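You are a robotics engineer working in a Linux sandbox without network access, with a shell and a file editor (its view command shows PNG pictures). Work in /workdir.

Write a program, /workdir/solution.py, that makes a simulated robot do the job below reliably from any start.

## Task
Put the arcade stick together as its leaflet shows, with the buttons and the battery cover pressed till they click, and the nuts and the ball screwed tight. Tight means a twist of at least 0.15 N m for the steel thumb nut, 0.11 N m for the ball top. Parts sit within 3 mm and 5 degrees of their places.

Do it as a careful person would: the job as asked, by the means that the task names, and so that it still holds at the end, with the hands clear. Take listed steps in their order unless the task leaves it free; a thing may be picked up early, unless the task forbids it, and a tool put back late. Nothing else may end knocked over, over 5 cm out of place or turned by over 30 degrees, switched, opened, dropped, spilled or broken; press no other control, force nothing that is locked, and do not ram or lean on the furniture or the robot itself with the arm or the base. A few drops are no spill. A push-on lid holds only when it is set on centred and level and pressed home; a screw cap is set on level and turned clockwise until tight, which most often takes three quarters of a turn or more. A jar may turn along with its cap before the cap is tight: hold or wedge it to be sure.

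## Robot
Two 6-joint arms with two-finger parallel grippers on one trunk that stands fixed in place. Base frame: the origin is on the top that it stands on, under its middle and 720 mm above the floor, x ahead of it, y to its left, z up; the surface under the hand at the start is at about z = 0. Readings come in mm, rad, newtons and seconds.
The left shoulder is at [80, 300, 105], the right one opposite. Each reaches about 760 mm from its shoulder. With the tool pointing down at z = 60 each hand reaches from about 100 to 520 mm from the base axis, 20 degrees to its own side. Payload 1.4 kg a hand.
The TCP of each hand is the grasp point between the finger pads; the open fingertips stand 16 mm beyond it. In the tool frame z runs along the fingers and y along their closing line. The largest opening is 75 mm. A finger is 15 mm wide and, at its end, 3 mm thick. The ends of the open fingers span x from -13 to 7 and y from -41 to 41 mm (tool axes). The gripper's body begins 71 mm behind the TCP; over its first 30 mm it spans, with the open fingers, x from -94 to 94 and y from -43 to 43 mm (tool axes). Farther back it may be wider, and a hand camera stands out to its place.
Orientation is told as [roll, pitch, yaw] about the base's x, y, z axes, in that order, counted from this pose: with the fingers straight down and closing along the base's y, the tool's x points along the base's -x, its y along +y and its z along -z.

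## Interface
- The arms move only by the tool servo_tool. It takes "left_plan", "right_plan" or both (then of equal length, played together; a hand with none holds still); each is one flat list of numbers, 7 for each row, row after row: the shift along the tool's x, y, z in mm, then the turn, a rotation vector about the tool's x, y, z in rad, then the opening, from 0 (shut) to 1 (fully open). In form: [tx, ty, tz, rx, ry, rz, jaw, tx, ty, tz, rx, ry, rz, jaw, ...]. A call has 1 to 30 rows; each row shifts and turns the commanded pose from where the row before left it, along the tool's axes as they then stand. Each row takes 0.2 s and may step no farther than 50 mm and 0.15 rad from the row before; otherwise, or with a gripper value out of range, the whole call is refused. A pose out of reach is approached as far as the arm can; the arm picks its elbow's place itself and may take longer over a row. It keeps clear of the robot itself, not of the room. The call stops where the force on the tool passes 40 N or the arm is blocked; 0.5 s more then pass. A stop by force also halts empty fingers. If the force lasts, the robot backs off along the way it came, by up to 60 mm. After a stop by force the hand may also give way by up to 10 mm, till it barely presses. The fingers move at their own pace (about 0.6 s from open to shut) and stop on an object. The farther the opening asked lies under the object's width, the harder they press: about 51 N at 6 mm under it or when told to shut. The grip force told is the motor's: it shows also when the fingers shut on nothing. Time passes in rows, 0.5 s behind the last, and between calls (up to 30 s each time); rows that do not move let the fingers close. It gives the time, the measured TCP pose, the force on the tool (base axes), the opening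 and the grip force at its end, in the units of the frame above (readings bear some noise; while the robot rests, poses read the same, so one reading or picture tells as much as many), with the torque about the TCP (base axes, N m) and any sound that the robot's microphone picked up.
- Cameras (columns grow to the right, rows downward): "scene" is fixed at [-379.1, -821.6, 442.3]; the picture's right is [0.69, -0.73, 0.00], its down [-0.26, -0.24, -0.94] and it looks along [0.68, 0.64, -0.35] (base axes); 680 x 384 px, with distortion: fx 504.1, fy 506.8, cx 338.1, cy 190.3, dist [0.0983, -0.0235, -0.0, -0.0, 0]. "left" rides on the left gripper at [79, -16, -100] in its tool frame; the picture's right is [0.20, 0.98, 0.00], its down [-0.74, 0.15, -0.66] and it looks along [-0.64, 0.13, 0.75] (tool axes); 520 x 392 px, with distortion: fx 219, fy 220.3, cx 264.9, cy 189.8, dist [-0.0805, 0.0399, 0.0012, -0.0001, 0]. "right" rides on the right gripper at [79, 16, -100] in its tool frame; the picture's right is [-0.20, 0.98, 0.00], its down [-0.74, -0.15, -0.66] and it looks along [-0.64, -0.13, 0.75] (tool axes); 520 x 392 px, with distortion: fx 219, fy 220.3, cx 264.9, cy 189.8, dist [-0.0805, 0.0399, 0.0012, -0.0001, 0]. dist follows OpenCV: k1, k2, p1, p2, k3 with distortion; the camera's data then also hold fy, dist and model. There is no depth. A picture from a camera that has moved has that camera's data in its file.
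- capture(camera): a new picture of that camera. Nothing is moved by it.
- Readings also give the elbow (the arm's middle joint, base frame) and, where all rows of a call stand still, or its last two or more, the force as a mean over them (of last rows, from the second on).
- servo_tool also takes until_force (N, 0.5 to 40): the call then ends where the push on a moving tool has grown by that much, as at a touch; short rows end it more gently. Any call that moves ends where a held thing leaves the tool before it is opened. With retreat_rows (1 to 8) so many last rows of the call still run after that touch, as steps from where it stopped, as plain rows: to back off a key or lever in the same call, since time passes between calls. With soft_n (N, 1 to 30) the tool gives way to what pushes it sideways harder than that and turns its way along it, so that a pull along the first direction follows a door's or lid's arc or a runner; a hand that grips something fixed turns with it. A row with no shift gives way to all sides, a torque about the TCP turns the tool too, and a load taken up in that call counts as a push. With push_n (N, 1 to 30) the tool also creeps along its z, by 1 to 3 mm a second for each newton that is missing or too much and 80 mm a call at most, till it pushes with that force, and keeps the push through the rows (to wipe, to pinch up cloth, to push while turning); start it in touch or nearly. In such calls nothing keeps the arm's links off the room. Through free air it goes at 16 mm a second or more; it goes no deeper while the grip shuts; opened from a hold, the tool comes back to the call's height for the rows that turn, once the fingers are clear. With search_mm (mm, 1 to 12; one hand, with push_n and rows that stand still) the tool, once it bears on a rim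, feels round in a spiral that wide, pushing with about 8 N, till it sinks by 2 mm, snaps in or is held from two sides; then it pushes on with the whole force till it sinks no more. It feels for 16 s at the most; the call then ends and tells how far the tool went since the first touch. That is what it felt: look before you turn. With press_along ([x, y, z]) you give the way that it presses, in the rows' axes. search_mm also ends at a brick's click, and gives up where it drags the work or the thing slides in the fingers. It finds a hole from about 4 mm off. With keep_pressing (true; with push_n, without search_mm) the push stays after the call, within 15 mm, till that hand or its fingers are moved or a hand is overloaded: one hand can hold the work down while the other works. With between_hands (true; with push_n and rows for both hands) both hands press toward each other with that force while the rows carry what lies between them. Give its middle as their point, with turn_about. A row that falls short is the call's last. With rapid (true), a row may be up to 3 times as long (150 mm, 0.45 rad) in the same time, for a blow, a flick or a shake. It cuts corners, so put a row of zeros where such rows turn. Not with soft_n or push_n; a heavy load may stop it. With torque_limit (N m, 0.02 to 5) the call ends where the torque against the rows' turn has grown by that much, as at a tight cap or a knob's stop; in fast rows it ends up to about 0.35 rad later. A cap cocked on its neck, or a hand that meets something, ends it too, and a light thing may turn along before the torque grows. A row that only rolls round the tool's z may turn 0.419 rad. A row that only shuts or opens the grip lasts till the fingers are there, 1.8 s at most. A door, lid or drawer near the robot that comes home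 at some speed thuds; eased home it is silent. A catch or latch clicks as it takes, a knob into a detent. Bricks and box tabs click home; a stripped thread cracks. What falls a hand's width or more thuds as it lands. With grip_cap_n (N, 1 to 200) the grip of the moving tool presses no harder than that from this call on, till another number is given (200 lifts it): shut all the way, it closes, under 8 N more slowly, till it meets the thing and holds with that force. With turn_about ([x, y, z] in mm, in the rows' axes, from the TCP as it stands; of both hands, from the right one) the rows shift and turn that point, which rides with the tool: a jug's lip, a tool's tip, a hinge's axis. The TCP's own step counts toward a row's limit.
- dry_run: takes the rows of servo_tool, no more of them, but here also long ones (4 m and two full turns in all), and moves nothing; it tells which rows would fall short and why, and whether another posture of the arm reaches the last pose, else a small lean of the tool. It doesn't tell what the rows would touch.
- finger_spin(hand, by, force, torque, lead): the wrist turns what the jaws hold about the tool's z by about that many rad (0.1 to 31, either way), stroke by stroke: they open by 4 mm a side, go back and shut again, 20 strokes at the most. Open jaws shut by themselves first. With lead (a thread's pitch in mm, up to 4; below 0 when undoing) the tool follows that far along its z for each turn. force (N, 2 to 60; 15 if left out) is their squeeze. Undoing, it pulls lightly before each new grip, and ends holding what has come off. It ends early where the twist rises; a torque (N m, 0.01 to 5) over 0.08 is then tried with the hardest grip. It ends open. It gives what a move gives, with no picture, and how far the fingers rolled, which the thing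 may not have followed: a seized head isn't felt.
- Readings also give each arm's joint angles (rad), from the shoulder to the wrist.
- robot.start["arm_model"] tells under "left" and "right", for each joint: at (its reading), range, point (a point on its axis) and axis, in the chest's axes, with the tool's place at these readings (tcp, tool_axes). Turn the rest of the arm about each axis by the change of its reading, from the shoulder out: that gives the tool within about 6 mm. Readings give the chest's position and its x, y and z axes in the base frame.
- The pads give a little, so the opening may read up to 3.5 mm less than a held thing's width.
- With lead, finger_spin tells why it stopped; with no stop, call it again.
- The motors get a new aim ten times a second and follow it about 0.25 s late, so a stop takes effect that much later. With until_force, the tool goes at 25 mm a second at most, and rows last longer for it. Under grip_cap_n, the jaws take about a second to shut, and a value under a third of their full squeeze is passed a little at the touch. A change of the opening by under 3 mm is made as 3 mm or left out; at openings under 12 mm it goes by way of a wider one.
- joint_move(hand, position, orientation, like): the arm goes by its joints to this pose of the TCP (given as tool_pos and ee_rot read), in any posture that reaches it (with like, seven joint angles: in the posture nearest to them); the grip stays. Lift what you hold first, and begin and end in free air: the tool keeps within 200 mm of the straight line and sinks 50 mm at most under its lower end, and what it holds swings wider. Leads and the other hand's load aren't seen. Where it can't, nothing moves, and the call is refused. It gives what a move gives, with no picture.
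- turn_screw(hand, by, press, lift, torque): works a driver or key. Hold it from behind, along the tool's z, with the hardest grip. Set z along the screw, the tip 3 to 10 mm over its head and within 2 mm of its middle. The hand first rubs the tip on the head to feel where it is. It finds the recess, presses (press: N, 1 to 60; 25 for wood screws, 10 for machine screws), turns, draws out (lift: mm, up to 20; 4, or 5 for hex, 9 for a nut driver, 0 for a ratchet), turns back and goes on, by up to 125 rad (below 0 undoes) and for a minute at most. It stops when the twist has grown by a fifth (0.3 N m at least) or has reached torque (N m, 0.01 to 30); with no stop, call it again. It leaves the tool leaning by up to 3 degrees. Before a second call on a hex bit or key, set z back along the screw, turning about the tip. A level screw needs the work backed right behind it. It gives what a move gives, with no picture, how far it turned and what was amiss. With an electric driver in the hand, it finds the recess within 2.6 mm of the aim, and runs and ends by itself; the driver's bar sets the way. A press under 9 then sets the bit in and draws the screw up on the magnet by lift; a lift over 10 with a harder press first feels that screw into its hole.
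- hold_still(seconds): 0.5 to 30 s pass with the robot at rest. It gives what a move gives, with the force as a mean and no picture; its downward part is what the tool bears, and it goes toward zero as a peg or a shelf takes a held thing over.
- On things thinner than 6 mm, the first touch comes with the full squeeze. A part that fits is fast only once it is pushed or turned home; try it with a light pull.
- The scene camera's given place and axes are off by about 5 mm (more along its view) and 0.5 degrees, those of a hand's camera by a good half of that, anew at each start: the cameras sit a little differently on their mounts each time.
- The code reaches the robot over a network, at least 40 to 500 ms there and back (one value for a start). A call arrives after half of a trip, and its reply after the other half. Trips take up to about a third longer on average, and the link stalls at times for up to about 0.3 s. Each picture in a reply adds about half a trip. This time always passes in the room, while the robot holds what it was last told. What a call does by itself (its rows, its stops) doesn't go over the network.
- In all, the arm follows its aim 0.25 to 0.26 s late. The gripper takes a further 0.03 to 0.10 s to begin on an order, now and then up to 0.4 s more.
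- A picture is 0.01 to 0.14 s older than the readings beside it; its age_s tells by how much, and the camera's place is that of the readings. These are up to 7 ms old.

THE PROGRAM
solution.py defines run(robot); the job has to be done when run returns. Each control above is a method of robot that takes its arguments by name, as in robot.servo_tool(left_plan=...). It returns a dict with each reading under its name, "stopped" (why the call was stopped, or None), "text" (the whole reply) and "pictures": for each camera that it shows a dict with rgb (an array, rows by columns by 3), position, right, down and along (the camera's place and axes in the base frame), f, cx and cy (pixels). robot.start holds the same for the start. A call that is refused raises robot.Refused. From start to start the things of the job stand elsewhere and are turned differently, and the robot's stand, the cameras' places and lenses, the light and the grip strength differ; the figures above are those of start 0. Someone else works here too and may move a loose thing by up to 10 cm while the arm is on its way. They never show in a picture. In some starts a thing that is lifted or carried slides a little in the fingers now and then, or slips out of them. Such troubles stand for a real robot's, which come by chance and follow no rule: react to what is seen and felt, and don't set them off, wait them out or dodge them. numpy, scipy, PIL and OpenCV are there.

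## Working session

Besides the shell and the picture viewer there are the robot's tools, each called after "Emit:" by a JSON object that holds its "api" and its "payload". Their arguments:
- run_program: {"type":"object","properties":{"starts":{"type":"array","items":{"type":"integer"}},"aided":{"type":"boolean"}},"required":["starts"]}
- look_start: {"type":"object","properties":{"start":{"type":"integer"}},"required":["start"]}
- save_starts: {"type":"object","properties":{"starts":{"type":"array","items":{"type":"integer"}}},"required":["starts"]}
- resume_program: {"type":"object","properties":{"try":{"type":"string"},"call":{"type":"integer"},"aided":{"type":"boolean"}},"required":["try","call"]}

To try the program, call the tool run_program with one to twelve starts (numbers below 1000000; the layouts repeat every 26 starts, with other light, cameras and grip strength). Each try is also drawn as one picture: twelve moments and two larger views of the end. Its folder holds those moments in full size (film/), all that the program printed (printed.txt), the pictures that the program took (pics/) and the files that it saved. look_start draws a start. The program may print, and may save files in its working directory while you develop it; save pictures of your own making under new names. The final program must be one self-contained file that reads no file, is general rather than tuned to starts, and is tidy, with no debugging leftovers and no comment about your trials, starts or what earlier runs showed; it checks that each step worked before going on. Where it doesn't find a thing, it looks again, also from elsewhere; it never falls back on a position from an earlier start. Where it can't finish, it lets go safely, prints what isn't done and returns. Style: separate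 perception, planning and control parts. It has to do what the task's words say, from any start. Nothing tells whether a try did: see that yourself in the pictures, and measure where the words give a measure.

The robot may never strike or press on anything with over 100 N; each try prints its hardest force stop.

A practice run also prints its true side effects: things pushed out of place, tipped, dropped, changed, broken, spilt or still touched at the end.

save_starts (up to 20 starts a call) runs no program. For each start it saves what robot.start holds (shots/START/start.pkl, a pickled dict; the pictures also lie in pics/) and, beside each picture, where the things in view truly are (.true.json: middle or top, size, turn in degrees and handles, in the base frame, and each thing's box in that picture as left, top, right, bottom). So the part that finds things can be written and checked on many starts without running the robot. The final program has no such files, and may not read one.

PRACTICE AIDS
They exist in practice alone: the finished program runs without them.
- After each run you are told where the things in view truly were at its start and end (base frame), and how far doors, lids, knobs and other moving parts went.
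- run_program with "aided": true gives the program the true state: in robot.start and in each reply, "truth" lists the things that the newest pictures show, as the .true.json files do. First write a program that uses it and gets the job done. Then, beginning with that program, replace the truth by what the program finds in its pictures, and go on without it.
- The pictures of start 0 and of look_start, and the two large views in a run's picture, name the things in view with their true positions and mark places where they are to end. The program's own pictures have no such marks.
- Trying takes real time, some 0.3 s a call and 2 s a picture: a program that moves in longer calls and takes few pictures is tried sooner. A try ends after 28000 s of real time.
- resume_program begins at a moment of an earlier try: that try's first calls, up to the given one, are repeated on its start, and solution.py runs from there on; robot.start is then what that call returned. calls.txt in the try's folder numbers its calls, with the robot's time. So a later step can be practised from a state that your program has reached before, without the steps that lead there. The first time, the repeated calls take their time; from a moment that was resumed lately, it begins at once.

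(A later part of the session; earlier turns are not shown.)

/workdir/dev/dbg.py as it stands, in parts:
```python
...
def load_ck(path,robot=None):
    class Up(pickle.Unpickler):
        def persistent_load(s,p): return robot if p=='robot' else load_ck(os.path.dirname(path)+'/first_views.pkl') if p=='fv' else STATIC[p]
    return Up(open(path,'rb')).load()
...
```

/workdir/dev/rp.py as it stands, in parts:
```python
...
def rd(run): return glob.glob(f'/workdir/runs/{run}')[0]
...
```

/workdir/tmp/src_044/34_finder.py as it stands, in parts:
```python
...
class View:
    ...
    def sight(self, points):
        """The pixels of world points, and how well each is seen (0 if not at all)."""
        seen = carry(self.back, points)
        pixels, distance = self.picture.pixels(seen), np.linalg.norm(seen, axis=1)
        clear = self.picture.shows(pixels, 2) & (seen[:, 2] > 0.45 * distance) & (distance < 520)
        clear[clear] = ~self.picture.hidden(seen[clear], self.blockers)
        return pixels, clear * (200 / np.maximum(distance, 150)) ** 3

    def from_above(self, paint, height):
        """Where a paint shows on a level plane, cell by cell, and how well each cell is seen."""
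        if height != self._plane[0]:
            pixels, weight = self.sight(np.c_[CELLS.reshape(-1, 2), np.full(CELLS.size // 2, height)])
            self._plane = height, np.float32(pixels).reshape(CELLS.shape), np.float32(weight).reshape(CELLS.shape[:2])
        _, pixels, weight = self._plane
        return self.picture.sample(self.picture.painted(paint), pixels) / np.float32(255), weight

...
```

Emit:
{"api": "run_program", "payload": {"starts": [108,112,115,118,119,120,122,123,125,128], "aided": true}}

```text
start 108: the program ran to its end; ended at 2436 s after 1402 calls; force stops 0; side effects: none; picture: runs/045_start108/film.png
truly, at the start (base frame, mm): arcade stick case middle [251.0, -213.0, 32.0], turned -94.0 degrees; joystick unit middle [415.0, -250.0, 38.0], turned 26.0 degrees; shaft sleeve middle [359.0, -40.0, 17.0], turned -61.0 degrees; dust washer middle [117.0, -25.0, 6.0], turned -73.0 degrees; battery cover middle [187.0, -420.0, 7.0], turned -101.0 degrees; white arcade button middle [261.0, -518.0, 14.0], turned -78.0 degrees; white arcade button middle [341.0, -531.0, 14.0], turned -78.0 degrees; red arcade button middle [287.0, -393.0, 14.0], turned -89.0 degrees; yellow arcade button middle [357.0, -461.0, 14.0], turned -105.0 degrees; green arcade button middle [359.0, -398.0, 14.0], turned -96.0 degrees; blue arcade button middle [290.0, -465.0, 14.0], turned -72.0 degrees; orange arcade button middle [432.0, -378.0, 14.0], turned -99.0 degrees; purple arcade button middle [432.0, -482.0, 14.0], turned -71.0 degrees; steel thumb nut middle [294.0, 16.0, 5.0], turned -86.0 degrees; steel thumb nut middle [428.0, -83.0, 5.0], turned -66.0 degrees; yellow mister bottle middle [142.0, -642.0, 46.0], turned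 -99.0 degrees
truly, at the end (base frame, mm): arcade stick case middle [251.0, -213.0, 32.0], turned -94.0 degrees; joystick unit middle [248.0, -125.0, 62.0], turned 85.0 degrees; shaft sleeve middle [249.0, -125.0, 71.0], turned -84.0 degrees; dust washer middle [250.0, -125.0, 60.0], turned -107.0 degrees; battery cover middle [310.0, -204.0, 53.0], turned 86.0 degrees; white arcade button middle [305.0, -283.0, 54.0], turned -30.0 degrees; white arcade button middle [306.0, -324.0, 45.0], turned -23.0 degrees; red arcade button middle [252.0, -218.0, 45.0], turned -64.0 degrees; yellow arcade button middle [257.0, -266.0, 45.0], turned -80.0 degrees; green arcade button middle [251.0, -314.0, 45.0], turned -85.0 degrees; blue arcade button middle [199.0, -210.0, 45.0], turned -31.0 degrees; orange arcade button middle [203.0, -258.0, 45.0], turned -59.0 degrees; purple arcade button middle [198.0, -306.0, 45.0], turned 133.0 degrees; steel thumb nut middle [293.0, -128.0, 58.0], turned 93.0 degrees; steel thumb nut middle [205.0, -122.0, 58.0], turned -69.0 degrees; ball top middle [248.0, -125.0, 106.0], turned -131.0 degrees
Trying again: practice: 2 white button slipped.
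Trying again: the white button is not in sight.
Trying again: the arm was stopped (something is in the way).
Trying again: the arm was stopped (something is in the way).
Trying again: the arm was stopped (something is in the way).
Trying again: the arm was stopped (something is in the way).
GAVEUP the white button could not be set in
Trying again: practice: 7 purple button slipped.
Trying again: practice: 12 thumb nut slipped.
The arcade stick is put together.
clock 2436.2 calls 1402

start 112: the program ran to its end; ended at 2194 s after 1459 calls; force stops 0; side effects: none; picture: runs/045_start112/film.png
truly, at the start (base frame, mm): arcade stick case middle [345.0, -192.0, 32.0], turned -89.0 degrees; joystick unit middle [482.0, -175.0, 38.0], turned -3.0 degrees; shaft sleeve middle [401.0, -1.0, 17.0], turned -101.0 degrees; dust washer middle [217.0, 3.0, 6.0], turned -58.0 degrees; battery pack middle [165.0, -391.0, 17.0], turned -124.0 degrees; battery cover middle [241.0, -442.0, 7.0], turned -115.0 degrees; white arcade button middle [367.0, -525.0, 14.0], turned -117.0 degrees; white arcade button middle [295.0, -517.0, 14.0], turned -65.0 degrees; red arcade button middle [328.0, -394.0, 14.0], turned -81.0 degrees; yellow arcade button middle [408.0, -448.0, 14.0], turned -88.0 degrees; green arcade button middle [388.0, -366.0, 14.0], turned -99.0 degrees; blue arcade button middle [313.0, -455.0, 14.0], turned -74.0 degrees; orange arcade button middle [488.0, -350.0, 14.0], turned -59.0 degrees; purple arcade button middle [504.0, -471.0, 14.0], turned -108.0 degrees; steel thumb nut middle [467.0, 40.0, 5.0], turned -101.0 degrees; ball top middle [482.0, -44.0, 16.0], turned -71.0 degrees
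truly, at the end (base frame, mm): arcade stick case middle [345.0, -192.0, 32.0], turned -89.0 degrees; joystick unit middle [336.0, -104.0, 62.0], turned 91.0 degrees; shaft sleeve middle [335.0, -104.0, 71.0], turned -115.0 degrees; dust washer middle [335.0, -104.0, 60.0], turned -71.0 degrees; battery cover middle [404.0, -177.0, 53.0], turned 91.0 degrees; white arcade button middle [409.0, -253.0, 45.0], turned -86.0 degrees; white arcade button middle [409.0, -297.0, 45.0], turned -19.0 degrees; red arcade button middle [347.0, -196.0, 45.0], turned -122.0 degrees; yellow arcade button middle [355.0, -244.0, 45.0], turned 3.0 degrees; green arcade button middle [354.0, -292.0, 45.0], turned -98.0 degrees; blue arcade button middle [293.0, -193.0, 45.0], turned -13.0 degrees; orange arcade button middle [513.0, -222.0, 17.0], turned -133.0 degrees; purple arcade button middle [300.0, -289.0, 45.0], turned -94.0 degrees; steel thumb nut middle [291.0, -105.0, 58.0], turned 83.0 degrees; steel thumb nut middle [379.0, -104.0, 58.0], turned 7.0 degrees; ball top middle [336.0, -104.0, 106.0], turned -54.0 degrees
Trying again: practice: 6 red button slipped.
Trying again: practice: 8 orange button slipped.
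Trying again: the orange button is not in sight.
Trying again: no orange button stands on the table.
Trying again: the orange button is not in sight.
Trying again: no orange button stands on the table.
Trying again: the orange button is not in sight.
GAVEUP the orange button could not be set in
The arcade stick is put together.
clock 2194.0 calls 1459

start 115: the program ran to its end; ended at 2580 s after 4245 calls; force stops 0; side effects: none; picture: runs/045_start115/film.png
truly, at the start (base frame, mm): arcade stick case middle [317.0, -202.0, 32.0], turned -99.0 degrees; joystick unit middle [472.0, -154.0, 38.0], turned 1.0 degrees; shaft sleeve middle [315.0, -18.0, 17.0], turned -93.0 degrees; dust washer middle [396.0, 26.0, 6.0], turned -68.0 degrees; battery pack middle [210.0, -448.0, 17.0], turned -81.0 degrees; battery cover middle [264.0, -402.0, 7.0], turned -90.0 degrees; white arcade button middle [349.0, -470.0, 14.0], turned -94.0 degrees; white arcade button middle [473.0, -513.0, 14.0], turned -66.0 degrees; red arcade button middle [324.0, -395.0, 14.0], turned -95.0 degrees; yellow arcade button middle [277.0, -498.0, 14.0], turned -69.0 degrees; green arcade button middle [474.0, -293.0, 14.0], turned -94.0 degrees; blue arcade button middle [389.0, -406.0, 14.0], turned -81.0 degrees; orange arcade button middle [450.0, -382.0, 14.0], turned -88.0 degrees; purple arcade button middle [473.0, -458.0, 14.0], turned -98.0 degrees; steel thumb nut middle [325.0, 72.0, 5.0], turned -123.0 degrees; steel thumb nut middle [490.0, -57.0, 5.0], turned -116.0 degrees
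truly, at the end (base frame, mm): arcade stick case middle [317.0, -202.0, 32.0], turned -99.0 degrees; joystick unit middle [472.0, -154.0, 38.0], turned 1.0 degrees; shaft sleeve middle [315.0, -18.0, 17.0], turned -93.0 degrees; dust washer middle [396.0, 26.0, 6.0], turned -68.0 degrees; battery pack middle [-46.0, -101.0, 15.0], turned 88.0 degrees; battery cover middle [230.0, -393.0, 7.0], turned -123.0 degrees; white arcade button middle [349.0, -470.0, 14.0], turned -94.0 degrees; white arcade button middle [473.0, -513.0, 14.0], turned -66.0 degrees; yellow arcade button middle [277.0, -498.0, 14.0], turned -69.0 degrees; green arcade button middle [474.0, -293.0, 14.0], turned -94.0 degrees; blue arcade button middle [392.0, -414.0, 14.0], turned -92.0 degrees; orange arcade button middle [450.0, -382.0, 14.0], turned -88.0 degrees; purple arcade button middle [473.0, -458.0, 14.0], turned -98.0 degrees; steel thumb nut middle [325.0, 72.0, 5.0], turned -123.0 degrees; steel thumb nut middle [490.0, -57.0, 5.0], turned -116.0 degrees; ball top middle [460.0, 16.0, 16.0], turned -109.0 degrees
he arm was stopped (out of reach).
Trying again: the arm was stopped (out of reach).
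Trying again: the arm was stopped (out of reach).
Trying again: the arm was stopped (out of reach).
Trying again: the arm was stopped (out of reach).
GAVEUP the green button could not be set in
Trying again: the arm was stopped (out of reach).
Trying again: the arm was stopped (out of reach).
Trying again: the arm was stopped (out of reach).
Trying again: the arm was stopped (out of reach).
Trying again: the arm was stopped (out of reach).
Trying again: the arm was stopped (out of reach).
GAVEUP the yellow button could not be set in
Trying again: the arm was stopped (out of reach).
Trying again: the arm was stopped (out of reach).
Trying again: the arm was stopped (out of reach).
Trying again: the arm was stopped (out of reach).
Trying again: the arm was stopped (out of reach).
Trying again: the arm was stopped (out of reach).
GAVEUP the red button could not be set in
Trying again: the arm was stopped (out of reach).
Trying again: the arm was stopped (out of reach).
Trying again: the arm was stopped (out of reach).
Trying again: the arm was stopped (out of reach).
Trying again: the arm was stopped (out of reach).
Trying again: the arm was stopped (out of reach).
GAVEUP the purple button could not be set in
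Trying again: the arm was stopped (out of reach).
Trying again: the arm was stopped (out of reach).
Trying again: the arm was stopped (out of reach).
Trying again: the arm was stopped (out of reach).
Trying again: the arm was stopped (out of reach).
Trying again: the arm was stopped (out of reach).
GAVEUP the orange button could not be set in
Trying again: the arm was stopped (out of reach).
Trying again: the arm was stopped (out of reach).
Trying again: the arm was stopped (out of reach).
Trying again: the arm was stopped (out of reach).
Trying again: the arm was stopped (out of reach).
Trying again: the arm was stopped (out of reach).
GAVEUP the blue button could not be set in
Trying again: the arm was stopped (out of reach).
Trying again: the arm was stopped (out of reach).
Trying again: the arm was stopped (out of reach).
Trying again: the arm was stopped (out of reach).
Trying again: the arm was stopped (out of reach).
Trying again: the arm was stopped (out of reach).
GAVEUP the joystick unit could not be set in
Stopped: the joystick unit could not be set in. Not done: joystick unit, thumb nut, thumb nut, shaft sleeve, dust washer, ball top.
clock 2579.9 calls 4245

start 118: the program ran to its end; ended at 2713 s after 1652 calls; force stops 0; side effects: none; picture: runs/045_start118/film.png
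truly, at the start (base frame, mm): arcade stick case middle [297.0, -214.0, 32.0], turned -88.0 degrees; joystick unit middle [433.0, -137.0, 38.0], turned 2.0 degrees; shaft sleeve middle [264.0, -7.0, 17.0], turned -85.0 degrees; dust washer middle [157.0, -72.0, 6.0], turned -95.0 degrees; battery pack middle [172.0, -520.0, 17.0], turned -84.0 degrees; battery cover middle [132.0, -384.0, 7.0], turned -63.0 degrees; white arcade button middle [403.0, -465.0, 14.0], turned -109.0 degrees; red arcade button middle [289.0, -403.0, 14.0], turned -98.0 degrees; yellow arcade button middle [337.0, -462.0, 14.0], turned -92.0 degrees; green arcade button middle [349.0, -403.0, 14.0], turned -95.0 degrees; blue arcade button middle [246.0, -461.0, 14.0], turned -65.0 degrees; orange arcade button middle [416.0, -401.0, 14.0], turned -86.0 degrees; purple arcade button middle [489.0, -456.0, 14.0], turned -92.0 degrees; steel thumb nut middle [164.0, 0.0, 5.0], turned -104.0 degrees; steel thumb nut middle [308.0, 83.0, 5.0], turned -74.0 degrees; ball top middle [420.0, 2.0, 16.0], turned -106.0 degrees
truly, at the end (base frame, mm): arcade stick case middle [297.0, -214.0, 32.0], turned -88.0 degrees; joystick unit middle [286.0, -126.0, 62.0], turned 92.0 degrees; shaft sleeve middle [287.0, -126.0, 71.0], turned 58.0 degrees; dust washer middle [288.0, -125.0, 60.0], turned -126.0 degrees; battery cover middle [356.0, -198.0, 53.0], turned 92.0 degrees; white arcade button middle [363.0, -319.0, 46.0], turned -80.0 degrees; white arcade button middle [362.0, -274.0, 45.0], turned -62.0 degrees; red arcade button middle [299.0, -218.0, 45.0], turned -64.0 degrees; yellow arcade button middle [309.0, -266.0, 45.0], turned -61.0 degrees; green arcade button middle [308.0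, -314.0, 45.0], turned -19.0 degrees; blue arcade button middle [245.0, -216.0, 45.0], turned -3.0 degrees; orange arcade button middle [255.0, -263.0, 45.0], turned -40.0 degrees; purple arcade button middle [254.0, -312.0, 45.0], turned 0.0 degrees; steel thumb nut middle [243.0, -128.0, 58.0], turned 152.0 degrees; steel thumb nut middle [331.0, -125.0, 58.0], turned -134.0 degrees; ball top middle [286.0, -126.0, 106.0], turned -171.0 degrees
Trying again: practice: 3 white button slipped.
Trying again: the white button is not in sight.
Trying again: no white button stands on the table.
Trying again: the white button is not in sight.
Trying again: no white button stands on the table.
Trying again: the white button is not in sight.
GAVEUP the white button could not be set in
Trying again: practice: 4 green button slipped.
Trying again: the shaft sleeve slipped out of the fingers.
Trying again: the arm was stopped (out of reach).
Trying again: no shaft sleeve stands on the table.
Trying again: practice: 15 ball top slipped.
The arcade stick is put together.
clock 2712.5 calls 1652

start 119: the program ran to its end; ended at 1660 s after 718 calls; force stops 0; side effects: none; picture: runs/045_start119/film.png
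truly, at the start (base frame, mm): arcade stick case middle [252.0, -203.0, 32.0], turned -98.0 degrees; joystick unit middle [417.0, -277.0, 38.0], turned 6.0 degrees; shaft sleeve middle [202.0, -15.0, 17.0], turned -100.0 degrees; dust washer middle [260.0, 1.0, 6.0], turned -99.0 degrees; battery pack middle [138.0, -481.0, 17.0], turned -115.0 degrees; battery cover middle [226.0, -399.0, 7.0], turned -101.0 degrees; white arcade button middle [320.0, -528.0, 14.0], turned -91.0 degrees; white arcade button middle [389.0, -535.0, 14.0], turned -84.0 degrees; red arcade button middle [292.0, -394.0, 14.0], turned -113.0 degrees; yellow arcade button middle [361.0, -465.0, 14.0], turned -94.0 degrees; green arcade button middle [355.0, -390.0, 14.0], turned -101.0 degrees; blue arcade button middle [244.0, -477.0, 14.0], turned -67.0 degrees; orange arcade button middle [429.0, -382.0, 14.0], turned -88.0 degrees; purple arcade button middle [466.0, -471.0, 14.0], turned -78.0 degrees; steel thumb nut middle [276.0, 71.0, 5.0], turned -93.0 degrees; steel thumb nut middle [225.0, 71.0, 5.0], turned -79.0 degrees
truly, at the end (base frame, mm): arcade stick case middle [252.0, -203.0, 32.0], turned -98.0 degrees; joystick unit middle [321.0, -133.0, 84.0], turned 71.0 degrees; shaft sleeve middle [202.0, -15.0, 17.0], turned -100.0 degrees; dust washer middle [260.0, 1.0, 6.0], turned -99.0 degrees; battery cover middle [312.0, -197.0, 53.0], turned -98.0 degrees; white arcade button middle [320.0, -528.0, 14.0], turned -91.0 degrees; white arcade button middle [389.0, -535.0, 14.0], turned -84.0 degrees; red arcade button middle [253.0, -207.0, 45.0], turned 179.0 degrees; yellow arcade button middle [361.0, -465.0, 14.0], turned -94.0 degrees; green arcade button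 middle [247.0, -303.0, 45.0], turned -124.0 degrees; blue arcade button middle [244.0, -477.0, 14.0], turned -67.0 degrees; orange arcade button middle [202.0, -244.0, 45.0], turned -20.0 degrees; purple arcade button middle [194.0, -292.0, 45.0], turned -100.0 degrees; steel thumb nut middle [276.0, 71.0, 5.0], turned -93.0 degrees; steel thumb nut middle [225.0, 71.0, 5.0], turned -79.0 degrees; ball top middle [430.0, -56.0, 16.0], turned -77.0 degrees
Trying again: the hand finds no way to a place.
Trying again: the hand finds no way to a place.
Trying again: the hand finds no way to a place.
Trying again: the hand finds no way to a place.
Trying again: the hand finds no way to a place.
Trying again: the hand finds no way to a place.
GAVEUP the battery pack could not be set in
Trying again: the hand finds no way to a place.
Trying again: the hand finds no way to a place.
Trying again: the hand finds no way to a place.
Trying again: the hand finds no way to a place.
Trying again: the hand finds no way to a place.
Trying again: the hand finds no way to a place.
GAVEUP the white button could not be set in
Trying again: the hand finds no way to a place.
Trying again: the hand finds no way to a place.
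Trying again: the hand finds no way to a place.
Trying again: the hand finds no way to a place.
Trying again: the hand finds no way to a place.
Trying again: the hand finds no way to a place.
GAVEUP the white button could not be set in
Trying again: the hand finds no way to a place.
Trying again: the hand finds no way to a place.
Trying again: the hand finds no way to a place.
Trying again: the hand finds no way to a place.
Trying again: the hand finds no way to a place.
Trying again: the hand finds no way to a place.
GAVEUP the yellow button could not be set in
Trying again: the hand finds no way to a place.
Trying again: the hand finds no way to a place.
Trying again: the hand finds no way to a place.
Trying again: the hand finds no way to a place.
Trying again: the hand finds no way to a place.
Trying again: the hand finds no way to a place.
GAVEUP the blue button could not be set in
Trying again: practice: 10 joystick unit slipped.
Trying again: the joystick unit is not in sight.
Trying again: no joystick unit stands on the table.
Trying again: the joystick unit is not in sight.
Trying again: no joystick unit stands on the table.
Trying again: the joystick unit is not in sight.
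GAVEUP the joystick unit could not be set in
Stopped: the joystick unit could not be set in. Not done: joystick unit, thumb nut, thumb nut, shaft sleeve, dust washer, ball top.
clock 1660.2 calls 718

start 120: the program ran to its end; ended at 2329 s after 1714 calls; force stops 0; side effects: none; picture: runs/045_start120/film.png
truly, at the start (base frame, mm): arcade stick case middle [305.0, -206.0, 32.0], turned -85.0 degrees; joystick unit middle [492.0, -185.0, 38.0], turned -1.0 degrees; shaft sleeve middle [319.0, -4.0, 17.0], turned -101.0 degrees; dust washer middle [212.0, -14.0, 6.0], turned -102.0 degrees; battery pack middle [147.0, -399.0, 17.0], turned -71.0 degrees; battery cover middle [263.0, -411.0, 7.0], turned -69.0 degrees; white arcade button middle [474.0, -509.0, 14.0], turned -94.0 degrees; white arcade button middle [367.0, -526.0, 14.0], turned -72.0 degrees; red arcade button middle [331.0, -393.0, 14.0], turned -82.0 degrees; yellow arcade button middle [389.0, -457.0, 14.0], turned -86.0 degrees; green arcade button middle [401.0, -390.0, 14.0], turned -108.0 degrees; blue arcade button middle [308.0, -485.0, 14.0], turned -85.0 degrees; orange arcade button middle [456.0, -282.0, 14.0], turned -81.0 degrees; purple arcade button middle [477.0, -427.0, 14.0], turned -54.0 degrees; steel thumb nut middle [282.0, 42.0, 5.0], turned -67.0 degrees; steel thumb nut middle [468.0, -91.0, 5.0], turned -113.0 degrees
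truly, at the end (base frame, mm): arcade stick case middle [305.0, -206.0, 32.0], turned -85.0 degrees; joystick unit middle [290.0, -119.0, 62.0], turned 93.0 degrees; shaft sleeve middle [290.0, -118.0, 71.0], turned -111.0 degrees; dust washer middle [291.0, -118.0, 60.0], turned -112.0 degrees; battery cover middle [363.0, -187.0, 53.0], turned 95.0 degrees; white arcade button middle [373.0, -263.0, 45.0], turned -60.0 degrees; white arcade button middle [376.0, -306.0, 45.0], turned -38.0 degrees; red arcade button middle [307.0, -210.0, 45.0], turned -47.0 degrees; yellow arcade button middle [319.0, -257.0, 45.0], turned -30.0 degrees; green arcade button middle [321.0, -305.0, 45.0], turned -89.0 degrees; blue arcade button middle [253.0, -210.0, 45.0], turned -36.0 degrees; orange arcade button middle [265.0, -257.0, 45.0], turned -16.0 degrees; purple arcade button middle [267.0, -305.0, 45.0], turned -32.0 degrees; steel thumb nut middle [334.0, -115.0, 58.0], turned -28.0 degrees; ball top middle [290.0, -119.0, 106.0], turned 117.0 degrees; switchboard base middle [353.0, 350.0, 37.0], turned -90.0 degrees
Trying again: the battery cover could not be picked up.
Trying again: the battery cover does not go in.
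Trying again: practice: 5 yellow button slipped.
The arcade stick is put together.
clock 2328.5 calls 1714

start 122: the program ran to its end; ended at 2966 s after 1619 calls; force stops 0; side effects: none; picture: runs/045_start122/film.png
truly, at the start (base frame, mm): arcade stick case middle [269.0, -215.0, 32.0], turned -93.0 degrees; joystick unit middle [423.0, -147.0, 38.0], turned 0.0 degrees; shaft sleeve middle [223.0, -39.0, 17.0], turned -111.0 degrees; dust washer middle [111.0, -31.0, 6.0], turned -53.0 degrees; battery pack middle [126.0, -398.0, 17.0], turned -58.0 degrees; battery cover middle [216.0, -426.0, 7.0], turned -109.0 degrees; white arcade button middle [301.0, -515.0, 14.0], turned -83.0 degrees; white arcade button middle [400.0, -489.0, 14.0], turned -118.0 degrees; red arcade button middle [281.0, -395.0, 14.0], turned -74.0 degrees; yellow arcade button middle [344.0, -458.0, 14.0], turned -83.0 degrees; green arcade button middle [439.0, -273.0, 14.0], turned -120.0 degrees; blue arcade button middle [279.0, -465.0, 14.0], turned -86.0 degrees; orange arcade button middle [391.0, -394.0, 14.0], turned -113.0 degrees; purple arcade button middle [483.0, -467.0, 14.0], turned -111.0 degrees; steel thumb nut middle [271.0, -10.0, 5.0], turned -84.0 degrees; steel thumb nut middle [334.0, 45.0, 5.0], turned -93.0 degrees
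truly, at the end (base frame, mm): arcade stick case middle [269.0, -215.0, 32.0], turned -93.0 degrees; joystick unit middle [266.0, -127.0, 62.0], turned 87.0 degrees; shaft sleeve middle [104.0, 39.0, 8.0], turned -88.0 degrees; dust washer middle [245.0, -10.0, 6.0], turned 68.0 degrees; battery cover middle [329.0, -204.0, 53.0], turned 87.0 degrees; white arcade button middle [326.0, -324.0, 45.0], turned -42.0 degrees; white arcade button middle [329.0, -281.0, 45.0], turned -91.0 degrees; red arcade button middle [271.0, -219.0, 45.0], turned -33.0 degrees; yellow arcade button middle [276.0, -268.0, 45.0], turned -56.0 degrees; green arcade button middle [272.0, -315.0, 45.0], turned 162.0 degrees; blue arcade button middle [217.0, -212.0, 45.0], turned -30.0 degrees; orange arcade button middle [223.0, -261.0, 45.0], turned -116.0 degrees; purple arcade button middle [218.0, -308.0, 45.0], turned -144.0 degrees; steel thumb nut middle [310.0, -129.0, 58.0], turned -134.0 degrees; steel thumb nut middle [222.0, -124.0, 58.0], turned -106.0 degrees; ball top middle [266.0, -127.0, 106.0], turned -34.0 degrees
Trying again: the arm was stopped (out of reach).
Trying again: practice: 13 shaft sleeve slipped.
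Trying again: the arm was stopped (out of reach).
Trying again: no shaft sleeve stands on the table.
Trying again: the shaft sleeve is not in sight.
Trying again: no shaft sleeve stands on the table.
Trying again: the shaft sleeve is not in sight.
GAVEUP the shaft sleeve could not be set in
Trying again: practice: 14 dust washer slipped.
Trying again: the dust washer is not in sight.
Trying again: no dust washer stands on the table.
Trying again: the dust washer is not in sight.
Trying again: no dust washer stands on the table.
Trying again: the dust washer is not in sight.
GAVEUP the dust washer could not be set in
The arcade stick is put together.
clock 2965.8 calls 1619

start 123: the program ran to its end; ended at 2898 s after 1764 calls; force stops 0; side effects: none; picture: runs/045_start123/film.png
truly, at the start (base frame, mm): arcade stick case middle [263.0, -205.0, 32.0], turned -88.0 degrees; joystick unit middle [409.0, -262.0, 38.0], turned 0.0 degrees; shaft sleeve middle [393.0, -91.0, 17.0], turned -122.0 degrees; dust washer middle [141.0, -18.0, 6.0], turned -73.0 degrees; battery pack middle [122.0, -472.0, 17.0], turned -124.0 degrees; battery cover middle [216.0, -413.0, 7.0], turned -118.0 degrees; white arcade button middle [216.0, -491.0, 14.0], turned -59.0 degrees; white arcade button middle [361.0, -507.0, 14.0], turned -88.0 degrees; red arcade button middle [286.0, -390.0, 14.0], turned -55.0 degrees; yellow arcade button middle [351.0, -442.0, 14.0], turned -89.0 degrees; green arcade button middle [352.0, -378.0, 14.0], turned -87.0 degrees; blue arcade button middle [297.0, -459.0, 14.0], turned -77.0 degrees; orange arcade button middle [437.0, -361.0, 14.0], turned -98.0 degrees; purple arcade button middle [458.0, -468.0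, 14.0], turned -106.0 degrees; steel thumb nut middle [211.0, 37.0, 5.0], turned -102.0 degrees; ball top middle [410.0, -13.0, 16.0], turned -61.0 degrees
truly, at the end (base frame, mm): arcade stick case middle [263.0, -204.0, 32.0], turned -88.0 degrees; joystick unit middle [252.0, -117.0, 62.0], turned 90.0 degrees; battery cover middle [321.0, -189.0, 53.0], turned 92.0 degrees; white arcade button middle [329.0, -308.0, 45.0], turned 6.0 degrees; white arcade button middle [327.0, -264.0, 45.0], turned -56.0 degrees; red arcade button middle [265.0, -208.0, 45.0], turned -23.0 degrees; yellow arcade button middle [274.0, -256.0, 45.0], turned -57.0 degrees; green arcade button middle [274.0, -304.0, 45.0], turned -85.0 degrees; blue arcade button middle [211.0, -206.0, 45.0], turned -15.0 degrees; orange arcade button middle [295.0, -396.0, 14.0], turned -60.0 degrees; purple arcade button middle [220.0, -254.0, 50.0], turned -24.0 degrees; steel thumb nut middle [296.0, -115.0, 58.0], turned -57.0 degrees; cover plate middle [408.0, 350.0, 7.0], turned -90.0 degrees; switchboard base middle [303.0, 350.0, 37.0], turned -90.0 degrees; red indicator module middle [398.0, 145.0, 19.0], turned -90.0 degrees; rocker module middle [318.0, 145.0, 19.0], turned -90.0 degrees
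Trying again: practice: 7 purple button slipped.
Trying again: the purple button is not in sight.
Trying again: no purple button stands on the table.
Trying again: the purple button is not in sight.
Trying again: no purple button stands on the table.
Trying again: the purple button is not in sight.
GAVEUP the purple button could not be set in
Trying again: the arm was stopped (something is in the way).
Trying again: the arm was stopped (something is in the way).
Trying again: the arm was stopped (something is in the way).
Trying again: the arm was stopped (something is in the way).
Trying again: the arm was stopped (something is in the way).
Trying again: the arm was stopped (something is in the way).
GAVEUP the orange button could not be set in
Trying again: practice: 14 dust washer slipped.
Trying again: the dust washer does not go home.
Trying again: practice: 15 ball top slipped.
The arcade stick is put together.
clock 2897.7 calls 1764

start 125: the program ran to its end; ended at 2743 s after 1759 calls; force stops 0; side effects: none; picture: runs/045_start125/film.png
truly, at the start (base frame, mm): arcade stick case middle [252.0, -199.0, 32.0], turned -86.0 degrees; joystick unit middle [430.0, -118.0, 38.0], turned 2.0 degrees; dust washer middle [175.0, -11.0, 6.0], turned -74.0 degrees; battery pack middle [96.0, -468.0, 17.0], turned -63.0 degrees; battery cover middle [224.0, -397.0, 7.0], turned -99.0 degrees; white arcade button middle [281.0, -472.0, 14.0], turned -89.0 degrees; white arcade button middle [344.0, -535.0, 14.0], turned -92.0 degrees; red arcade button middle [283.0, -391.0, 14.0], turned -90.0 degrees; yellow arcade button middle [344.0, -461.0, 14.0], turned -98.0 degrees; green arcade button middle [415.0, -323.0, 14.0], turned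 -58.0 degrees; blue arcade button middle [352.0, -389.0, 14.0], turned -91.0 degrees; orange arcade button middle [408.0, -392.0, 14.0], turned -94.0 degrees; purple arcade button middle [452.0, -490.0, 14.0], turned -77.0 degrees; steel thumb nut middle [240.0, 63.0, 5.0], turned -85.0 degrees; steel thumb nut middle [319.0, 86.0, 5.0], turned -64.0 degrees; yellow mister bottle middle [142.0, -642.0, 46.0], turned -99.0 degrees
truly, at the end (base frame, mm): arcade stick case middle [252.0, -199.0, 32.0], turned -86.0 degrees; joystick unit middle [237.0, -113.0, 62.0], turned 94.0 degrees; battery cover middle [310.0, -181.0, 53.0], turned -86.0 degrees; white arcade button middle [320.0, -257.0, 45.0], turned -40.0 degrees; white arcade button middle [323.0, -301.0, 45.0], turned -21.0 degrees; red arcade button middle [255.0, -203.0, 45.0], turned -41.0 degrees; yellow arcade button middle [266.0, -251.0, 45.0], turned -63.0 degrees; green arcade button middle [267.0, -299.0, 45.0], turned -52.0 degrees; orange arcade button middle [212.0, -250.0, 45.0], turned -22.0 degrees; purple arcade button middle [213.0, -298.0, 45.0], turned 14.0 degrees; steel thumb nut middle [194.0, -115.0, 58.0], turned -116.0 degrees; cover plate middle [408.0, 350.0, 7.0], turned -90.0 degrees; switchboard base middle [303.0, 350.0, 37.0], turned -90.0 degrees; red indicator module middle [398.0, 145.0, 19.0], turned -90.0 degrees; rocker module middle [318.0, 145.0, 19.0], turned -90.0 degrees; switchboard leaflet middle [569.0, 420.0, 133.0], turned -90.0 degrees
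Trying again: practice: 3 white button slipped.
Trying again: practice: 4 green button slipped.
Trying again: the green button slipped out of the fingers.
Trying again: practice: 13 shaft sleeve slipped.
Trying again: the shaft sleeve does not go in.
Trying again: practice: 14 dust washer slipped.
The arcade stick is put together.
clock 2742.4 calls 1759

start 128: the program ran to its end; ended at 3580 s after 2188 calls; force stops 1, the hardest at 40 N; side effects: none; picture: runs/045_start128/film.png
truly, at the start (base frame, mm): arcade stick case middle [336.0, -145.0, 32.0], turned -93.0 degrees; joystick unit middle [481.0, -113.0, 38.0], turned 0.0 degrees; shaft sleeve middle [494.0, 6.0, 17.0], turned -106.0 degrees; dust washer middle [198.0, 10.0, 6.0], turned -64.0 degrees; battery pack middle [191.0, -464.0, 17.0], turned -101.0 degrees; battery cover middle [274.0, -386.0, 7.0], turned -86.0 degrees; white arcade button middle [278.0, -479.0, 14.0], turned -79.0 degrees; white arcade button middle [330.0, -490.0, 14.0], turned -91.0 degrees; red arcade button middle [343.0, -335.0, 14.0], turned -95.0 degrees; yellow arcade button middle [402.0, -397.0, 14.0], turned -82.0 degrees; green arcade button middle [473.0, -232.0, 14.0], turned -120.0 degrees; blue arcade button middle [329.0, -406.0, 14.0], turned -91.0 degrees; orange arcade button middle [482.0, -323.0, 14.0], turned -64.0 degrees; purple arcade button middle [500.0, -407.0, 14.0], turned -94.0 degrees; steel thumb nut middle [221.0, 107.0, 5.0], turned -68.0 degrees; ball top middle [449.0, 67.0, 16.0], turned -60.0 degrees
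truly, at the end (base frame, mm): arcade stick case middle [336.0, -145.0, 32.0], turned -93.0 degrees; joystick unit middle [332.0, -56.0, 62.0], turned 86.0 degrees; shaft sleeve middle [331.0, -56.0, 71.0], turned -90.0 degrees; dust washer middle [331.0, -56.0, 60.0], turned -78.0 degrees; battery cover middle [396.0, -134.0, 53.0], turned 88.0 degrees; white arcade button middle [394.0, -254.0, 45.0], turned 166.0 degrees; white arcade button middle [396.0, -210.0, 45.0], turned -64.0 degrees; red arcade button middle [338.0, -149.0, 45.0], turned -83.0 degrees; yellow arcade button middle [343.0, -197.0, 45.0], turned -25.0 degrees; green arcade button middle [339.0, -245.0, 45.0], turned -108.0 degrees; blue arcade button middle [284.0, -142.0, 45.0], turned -18.0 degrees; orange arcade button middle [290.0, -191.0, 45.0], turned -37.0 degrees; purple arcade button middle [283.0, -238.0, 53.0], turned 63.0 degrees; steel thumb nut middle [377.0, -59.0, 58.0], turned -138.0 degrees; ball top middle [332.0, -56.0, 106.0], turned -78.0 degrees; rocker module middle [368.0, 195.0, 19.0], turned -90.0 degrees
Trying again: practice: 0 battery pack slipped.
Trying again: practice: 3 white button slipped.
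Trying again: the white button is not in sight.
Trying again: no white button stands on the table.
Trying again: practice: 7 purple button slipped.
Trying again: the purple button is not in sight.
Trying again: no purple button stands on the table.
Trying again: the purple button is not in sight.
Trying again: no purple button stands on the table.
Trying again: the purple button is not in sight.
GAVEUP the purple button could not be set in
Trying again: practice: 10 joystick unit slipped.
Trying again: practice: 14 dust washer slipped.
Trying again: the dust washer is not in sight.
Trying again: no dust washer stands on the table.
Trying again: the dust washer is not in sight.
Trying again: no dust washer stands on the table.
Trying again: the dust washer is not in sight.
GAVEUP the dust washer could not be set in
The arcade stick is put together.
clock 3580.0 calls 2188
```

```bash
cd /workdir; sed -n 1,100p runs/045_start119/debug.txt | cut -c1-260
```

```text
    #1 t3 n11 tcp [ 281.9 -350.8  180.4] y0 F [ 2.5 -1.8  1.9] Mz 0.05 w 75.0 g 0.0  
    #3 t8 n13 tcp [ 208.5 -379.5  154.5] y-90 F [ 1.  -1.2  1.9] Mz 0.04 w 0.0 g 42.0  
  shot #6
    #7 t12 n4 tcp [ 350.  -377.5  155.1] y-70 F [-3.   1.1 -1.8] Mz 0.02 w 0.0 g 41.5  
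  shot #9
    #10 t16 n8 tcp [ 365.4 -424.3  155. ] y-12 F [-1.5  1.2 -0.1] Mz -0.03 w 0.0 g 41.8  
  shot #12
    #13 t19 n3 tcp [ 258.3 -413.1  155.1] y-5 F [ 2.3 -0.9  1.6] Mz 0.02 w 0.0 g 42.0  
  shot #15
    #16 t22 n4 tcp [ 255.3 -266.   155.3] y10 F [3.2 0.7 1.2] Mz -0.02 w 0.0 g 42.1  
  shot #19
    #20 t27 n4 tcp [ 381.2 -232.1  155.4] y12 F [ 1.  -0.2 -0.1] Mz -0.04 w 0.0 g 42.2  
  shot #22
    #23 t30 n5 tcp [324.3 -77.9 154.4] y20 F [1.3 0.5 0.5] Mz 0.0 w 0.0 g 41.7  
  shot #25
    #26 t34 n10 tcp [287.4 -74.7 152.2] y85 F [ 0.2 -0.7  0.3] Mz -0.02 w 0.0 g 41.2  
  shot #28
    #29 t39 n9 tcp [187.5 -97.2 155.6] y23 F [1.7 2.  0.5] Mz 0.06 w 0.0 g 42.2  
  shot #31
    #32 t43 n11 tcp [ 186.7 -113.3  154.8] y96 F [1.4 0.9 0.8] Mz -0.04 w 0.0 g 42.5  
  shot #34
  case None places 0
  case None places 0
  case None places 0
  case None places 0
  case [ 0.   -0.    0.01 -0.01 -0.   -0.  ] places 1
  case [ 0.04  0.12 -0.06 -0.03 -0.02  0.04] places 1
  case [-0.1  -0.05 -0.08 -0.01 -0.04 -0.09] places 1
  case [ 0.01 -0.17  0.01  0.02  0.02 -0.09] places 1
  case [ 0.03 -0.29 -0.06  0.02  0.04  0.07] places 1
  case [-0.3   0.14 -0.13 -0.01  0.02 -0.02] places 1
  case [-0.01 -0.    0.07 -0.    0.01 -0.03] places 1
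  case [-0.1   0.17  0.08 -0.   -0.   -0.01] places 1
  case None places 1
  case [ 0.07 -0.14 -0.08 -0.01 -0.01  0.03] places 1
    #35 t50 n18 tcp [ 233.8 -112.1  150. ] y-40 F [-1.5 -1.1 -2.3] Mz 0.04 w 75.0 g 0.0  
  shot #38
  case [ 0.11 -0.37  0.26  0.05 -0.07  0.09] places 1
    #39 t56 n9 tcp [ 205.1 -243.   165. ] y20 F [ 0.4  1.3 -0.3] Mz -0.04 w 75.0 g 0.2  
  shot #42
  case [ 0.43  0.08  0.05  0.01  0.   -0.02] places 1
    #43 t61 n7 tcp [ 243.6 -312.   159.3] y70 F [-1.5  0.6 -2. ] Mz -0.06 w 0.0 g 43.6  
  shot #45
  case [ 0.35  0.06  0.09  0.02  0.01 -0.07] places 1
    #46 t65 n5 tcp [ 302.9 -212.5  120.3] y100 F [-2.4 -2.  -1.3] Mz 0.0 w 40.0 g 0.0  
  shot #48
  case [-0.06  0.05  0.2  -0.04 -0.01 -0.09] places 1
    #49 t70 n14 tcp [ 264.1 -201.6  124.8] y1 F [0.9 1.2 0.7] Mz 0.05 w 0.0 g 42.9  
  shot #51
  case [-0.   -0.09 -0.05  0.01  0.02  0.04] places 1
    #52 t73 n4 tcp [ 223.  -212.2  130.3] y-0 F [ 0.3 -0.2  0. ] Mz 0.03 w 75.0 g 0.1  
  shot #54
  case [ 0.09 -0.44 -0.01  0.03  0.02 -0.06] places 1
    #55 t77 n4 tcp [ 233.1 -193.9  108.7] y20 F [-2.6  0.1 -2.3] Mz -0.07 w 0.0 g 38.0  
  shot #58
  case [ 0.06 -0.3  -0.07 -0.01  0.01  0.02] places 1
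    #59 t83 n13 tcp [ 302.7 -212.8  119.9] y-70 F [ 0.5  0.5 -0.1] Mz 0.04 w 74.8 g 0.1  
  shot #61
  case [-0.23 -0.09 -0.15  0.04 -0.03 -0.05] places 1
  stock 16 / 16 NEW battery pack [ 139. -483.] 1.00; NEW dust washer [261.   0.] 0.99; NEW white button [ 321. -529.] 0.99; NEW white button [ 391. -536.] 0.99; NEW shaft sleeve [203. -15.] 0.99; NEW battery cover [ 227. -399.] 0.98; NEW thumb nut [226.  70.] 
=== 0 battery pack t 84.5
CHECKPOINT ck_0 call 61
  TROUBLE the hand finds no way to a place
  TROUBLE the hand finds no way to a place
    #62 t96 n1 tcp [ 302.7 -212.8  148.5] y-70 F [-2.2 -0.2 -1.4] Mz 0.0 w 74.8 g 0.1  
  TROUBLE the hand finds no way to a place
  TROUBLE the hand finds no way to a place
    #64 t100 n1 tcp [ 302.9 -212.3  149.1] y-70 F [-1.4 -0.9 -1.4] Mz 0.03 w 74.8 g 0.0  
  TROUBLE the hand finds no way to a place
  TROUBLE the hand finds no way to a place
    #66 t104 n1 tcp [ 303.3 -213.3  149.2] y-70 F [ 0.  -0.4 -0.1] Mz 0.0 w 74.8 g 0.0  
  TROUBLE the hand finds no way to a place
  TROUBLE the hand finds no way to a place
    #68 t108 n1 tcp [ 303.2 -212.8  149.2] y-70 F [-1.6  0.1 -2. ] Mz 0.0 w 74.8 g 0.2  
  TROUBLE the hand finds no way to a place
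  TROUBLE the hand finds no way to a place
    #70 t112 n1 tcp [ 303.4 -213.2  149.4] y-70 F [-0.3  0.9  0. ] Mz -0.01 w 74.8 g 0.0  
  TROUBLE the hand finds no way to a place
  TROUBLE the hand finds no way to a place
    #72 t115 n1 tcp [ 303.6 -213.1  149.4] y-70 F [ 0.7 -0.3  0.7] Mz -0.03 w 74.8 g 0.1  
  TROUBLE the battery pack could not be set in
  GAVEUP the battery pack could not be set in
=== 1 battery cover t 116.4
CHECKPOINT ck_1 call 73
    #74 t118 n1 tcp [ 303.5 -213.3  149.4] y-70 F [-0.1  0.5  0.4] Mz 0.02 w 49.8 g 0.0  
  may_pass True #75 r 180 50.0
  grasp at [ 227. -399.] roll -78 lean 24 clear -3 strain 0.0 r 187 foot 62 skew 0 off [23.  0.] AWKWARD
    #76 t121 n9 tcp [ 233.6 -370.6  148.7] y-101 F [ 1.3 -0.5  0.5] Mz -0.02 w 49.8 g 0.0  
  shot #78
  stock 16 / 15 battery cover d [-0.1  0.1];
  may_pass True #79 r 180 50.0
  grasp at [ 227. -399.] roll -78 lean 24 clear -3 strain 0.0 r 187 foot 62 skew 0 off [23.  0.] AWKWARD
    #80 t126 n6 tcp [ 232.6 -370.7   40. ] y-100 F [-0.2 -1.1  2.2] Mz -0.01 w 49.8 g 0.0  
  shot #83
  stock 16 / 15 white button d [ 2.5 -1.9]; battery cover d [1.  1.1];
    #84 t130 n2 tcp [ 233.3 -369.2   31.6] y-100 F [-1.3  0.   0.8] Mz 0.03 w 49.8 g 0.0  
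  settled 0.8 0.1
    #86 t132 n2 tcp [ 232.6 -368.7   18.4] y-101 F [-0.9 -1.1  1.3] Mz 0.02 w 49.8 g 0.0  
  settled 1.3 0.1
    #89 t136 n1 tcp [ 232.6 -368.4   16. ] y-101 F [ 0.2 -0.1  2.1] Mz 0.0 w 37.9 g 36.5 {'grip_cap_n': 40.0} 
```

View /workdir/runs/045_start119/film.png

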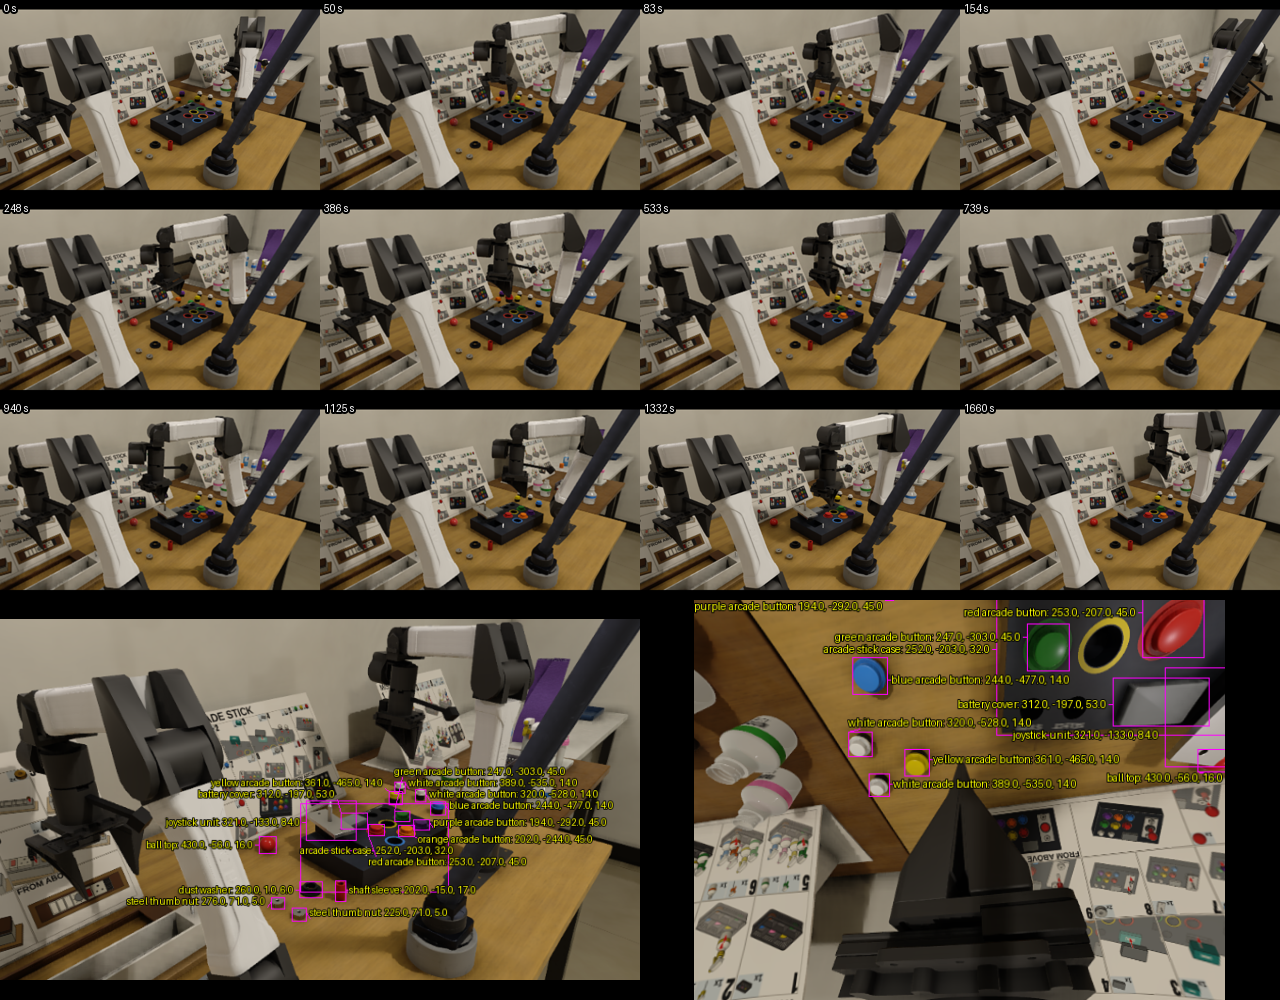

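```bash
cd /workdir/dev; cat > t45.py <<'EOF'
"""clutter map of runs: wood share from above, clutter in red"""
from rp import *
ims=[]
for run in sys.argv[1:]:
    j,_=load_ck(f'{rd(run)}/ck_0.pkl');dbg.A[0]=j;V=j.scene.first_views
    pts=np.c_[CELLS.reshape(-1,2),np.zeros(CELLS.size//2)];tot=0;acc=0
    for v in V:
        px,w=v.sight(pts);px=np.float32(px).reshape(CELLS.shape);w=np.float32(w).reshape(CELLS.shape[:2])
        acc=acc+cv2.remap(v.picture.rgb,px[...,0],px[...,1],cv2.INTER_LINEAR)*w[...,None];tot=tot+w[...,None]
    rgb=(acc/(tot+1e-9)).astype(np.uint8)[:,:,::-1].copy()
    L=[v.from_above('wood',0.) for v in V];bare=np.any([s*w>.04 for s,w in L],0)
    m=np.zeros_like(rgb);m[bare]=(60,140,200);m[(tot[...,0]>0)&~bare]=(90,90,90)
    for x,y,z in j.scene.clutter: m[int(round(x/CELL)),int(round((y+680)/CELL))]=(0,0,255)
    ims.append(np.hstack([cv2.resize(a[::-1,::-1],None,fx=2,fy=2,interpolation=cv2.INTER_NEAREST) for a in (rgb,m)]))
cv2.imwrite('/workdir/tmp/o.png',np.vstack(ims))
EOF
OMP_NUM_THREADS=1 python t45.py 045_start119 045_start120; cat ../src/30_outline.py | sed -n 1,75p
```

```text
# ====================================================================== perception

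@dataclass
class Fit:
    pose: np.ndarray            # of the thing, in the camera's frame
    information: np.ndarray     # what the edges alone say about a step of that pose
    measured: np.ndarray        # the step to where the edges alone would put it
    seen: int                   # outline points in view
    support: float              # the share of them that lie on an edge


class Picture:
    """One picture with its lens, and the fitting of known outlines to its edges."""
    CAP = 9.0

    def __init__(self, data):
        self.rgb = np.asarray(data["rgb"])
        self.size = np.array(self.rgb.shape[1::-1])
        self.focal = np.array([data["f"], data.get("fy", data["f"])], float)
        self.middle = np.array([data["cx"], data["cy"]], float)
        self.dist = np.array(data.get("dist", np.zeros(5)), float)

    @cached_property
    def _paint_bits(self):
        smooth = cv2.GaussianBlur(self.rgb.astype(np.float32), (0, 0), 0.7) / 255
        h, s, v = cv2.split(cv2.cvtColor(smooth, cv2.COLOR_RGB2HSV))
        return sum(np.uint16(1 << i) * ((180 - np.abs(np.abs(h - hue) - 180) <= leeway)
                                        & (s >= saturation[0]) & (s <= saturation[1])
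                                        & (v >= brightness[0]) & (v <= brightness[1] + 1e-3))
                   for i, (hue, leeway, saturation, brightness) in enumerate(PAINTS.values()))

    def painted(self, paint):
        """Which pixels show a paint: 255 where they do, else 0."""
        return np.uint8(255) * (self._paint_bits & (1 << list(PAINTS).index(paint)) > 0)

    @lru_cache(maxsize=4)
    def _edge_maps(self):
        """The picture as brightness and two colour contrasts, and their slopes by column and by row."""
        red, green, blue = cv2.split(self.rgb.astype(np.float32))
        channels = cv2.merge([(red + green + blue) / 3, red - green, (red + green) / 2 - blue])
        smooth = cv2.GaussianBlur(channels, (0, 0), 0.8)
        return channels, [cv2.Sobel(smooth, cv2.CV_32F, dx, 1 - dx) / 8 for dx in (1, 0)]

    def pixels(self, points):
        """Where points of the camera's frame show."""
        depth = np.maximum(points[..., 2], 1.0)
        x, y = points[..., 0] / depth, points[..., 1] / depth
        k1, k2, p1, p2, k3 = self.dist
        r2 = np.minimum(x * x + y * y, 4.0)
        gain = 1 + r2 * (k1 + r2 * (k2 + r2 * k3))
        bent = np.stack([x * gain + 2 * p1 * x * y + p2 * (r2 + 2 * x * x),
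                         y * gain + p1 * (r2 + 2 * y * y) + 2 * p2 * x * y], -1)
        return bent * self.focal + self.middle

    def rays(self, pixels):
        plain = (np.asarray(pixels, float).reshape(-1, 1, 2) - self.middle) / self.focal
        stop = (cv2.TERM_CRITERIA_COUNT, 20, 0)
        flat = cv2.undistortPointsIter(plain, np.eye(3), self.dist, None, None, stop).reshape(-1, 2)
        return np.c_[flat, np.ones(len(flat))]

    def shows(self, pixels, border=4):
        return ((pixels >= border) & (pixels <= self.size - 1 - border)).all(-1)

    @staticmethod
    def sample(image, pixels, how=cv2.INTER_LINEAR):
        pixels = np.ascontiguousarray(pixels, np.float32)
        return cv2.remap(image, pixels, None, how, borderMode=cv2.BORDER_REPLICATE)

    def _rim(self, piece, pose):
        """Points on the piece's outline that are in the picture, about 2.5 pixels apart, and the way it runs."""
        seen = carry(pose, piece.points)
        flat = piece.points[:, :2] if piece.flat else 100 * seen[:, :2] / np.maximum(seen[:, 2:], 5.0)
        corners = piece.points[cv2.convexHull(flat.astype(np.float32), returnPoints=False).ravel()]
        sides = np.roll(corners, -1, 0) - corners
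        lengths = np.linalg.norm(sides, axis=1) + 1e-9
```

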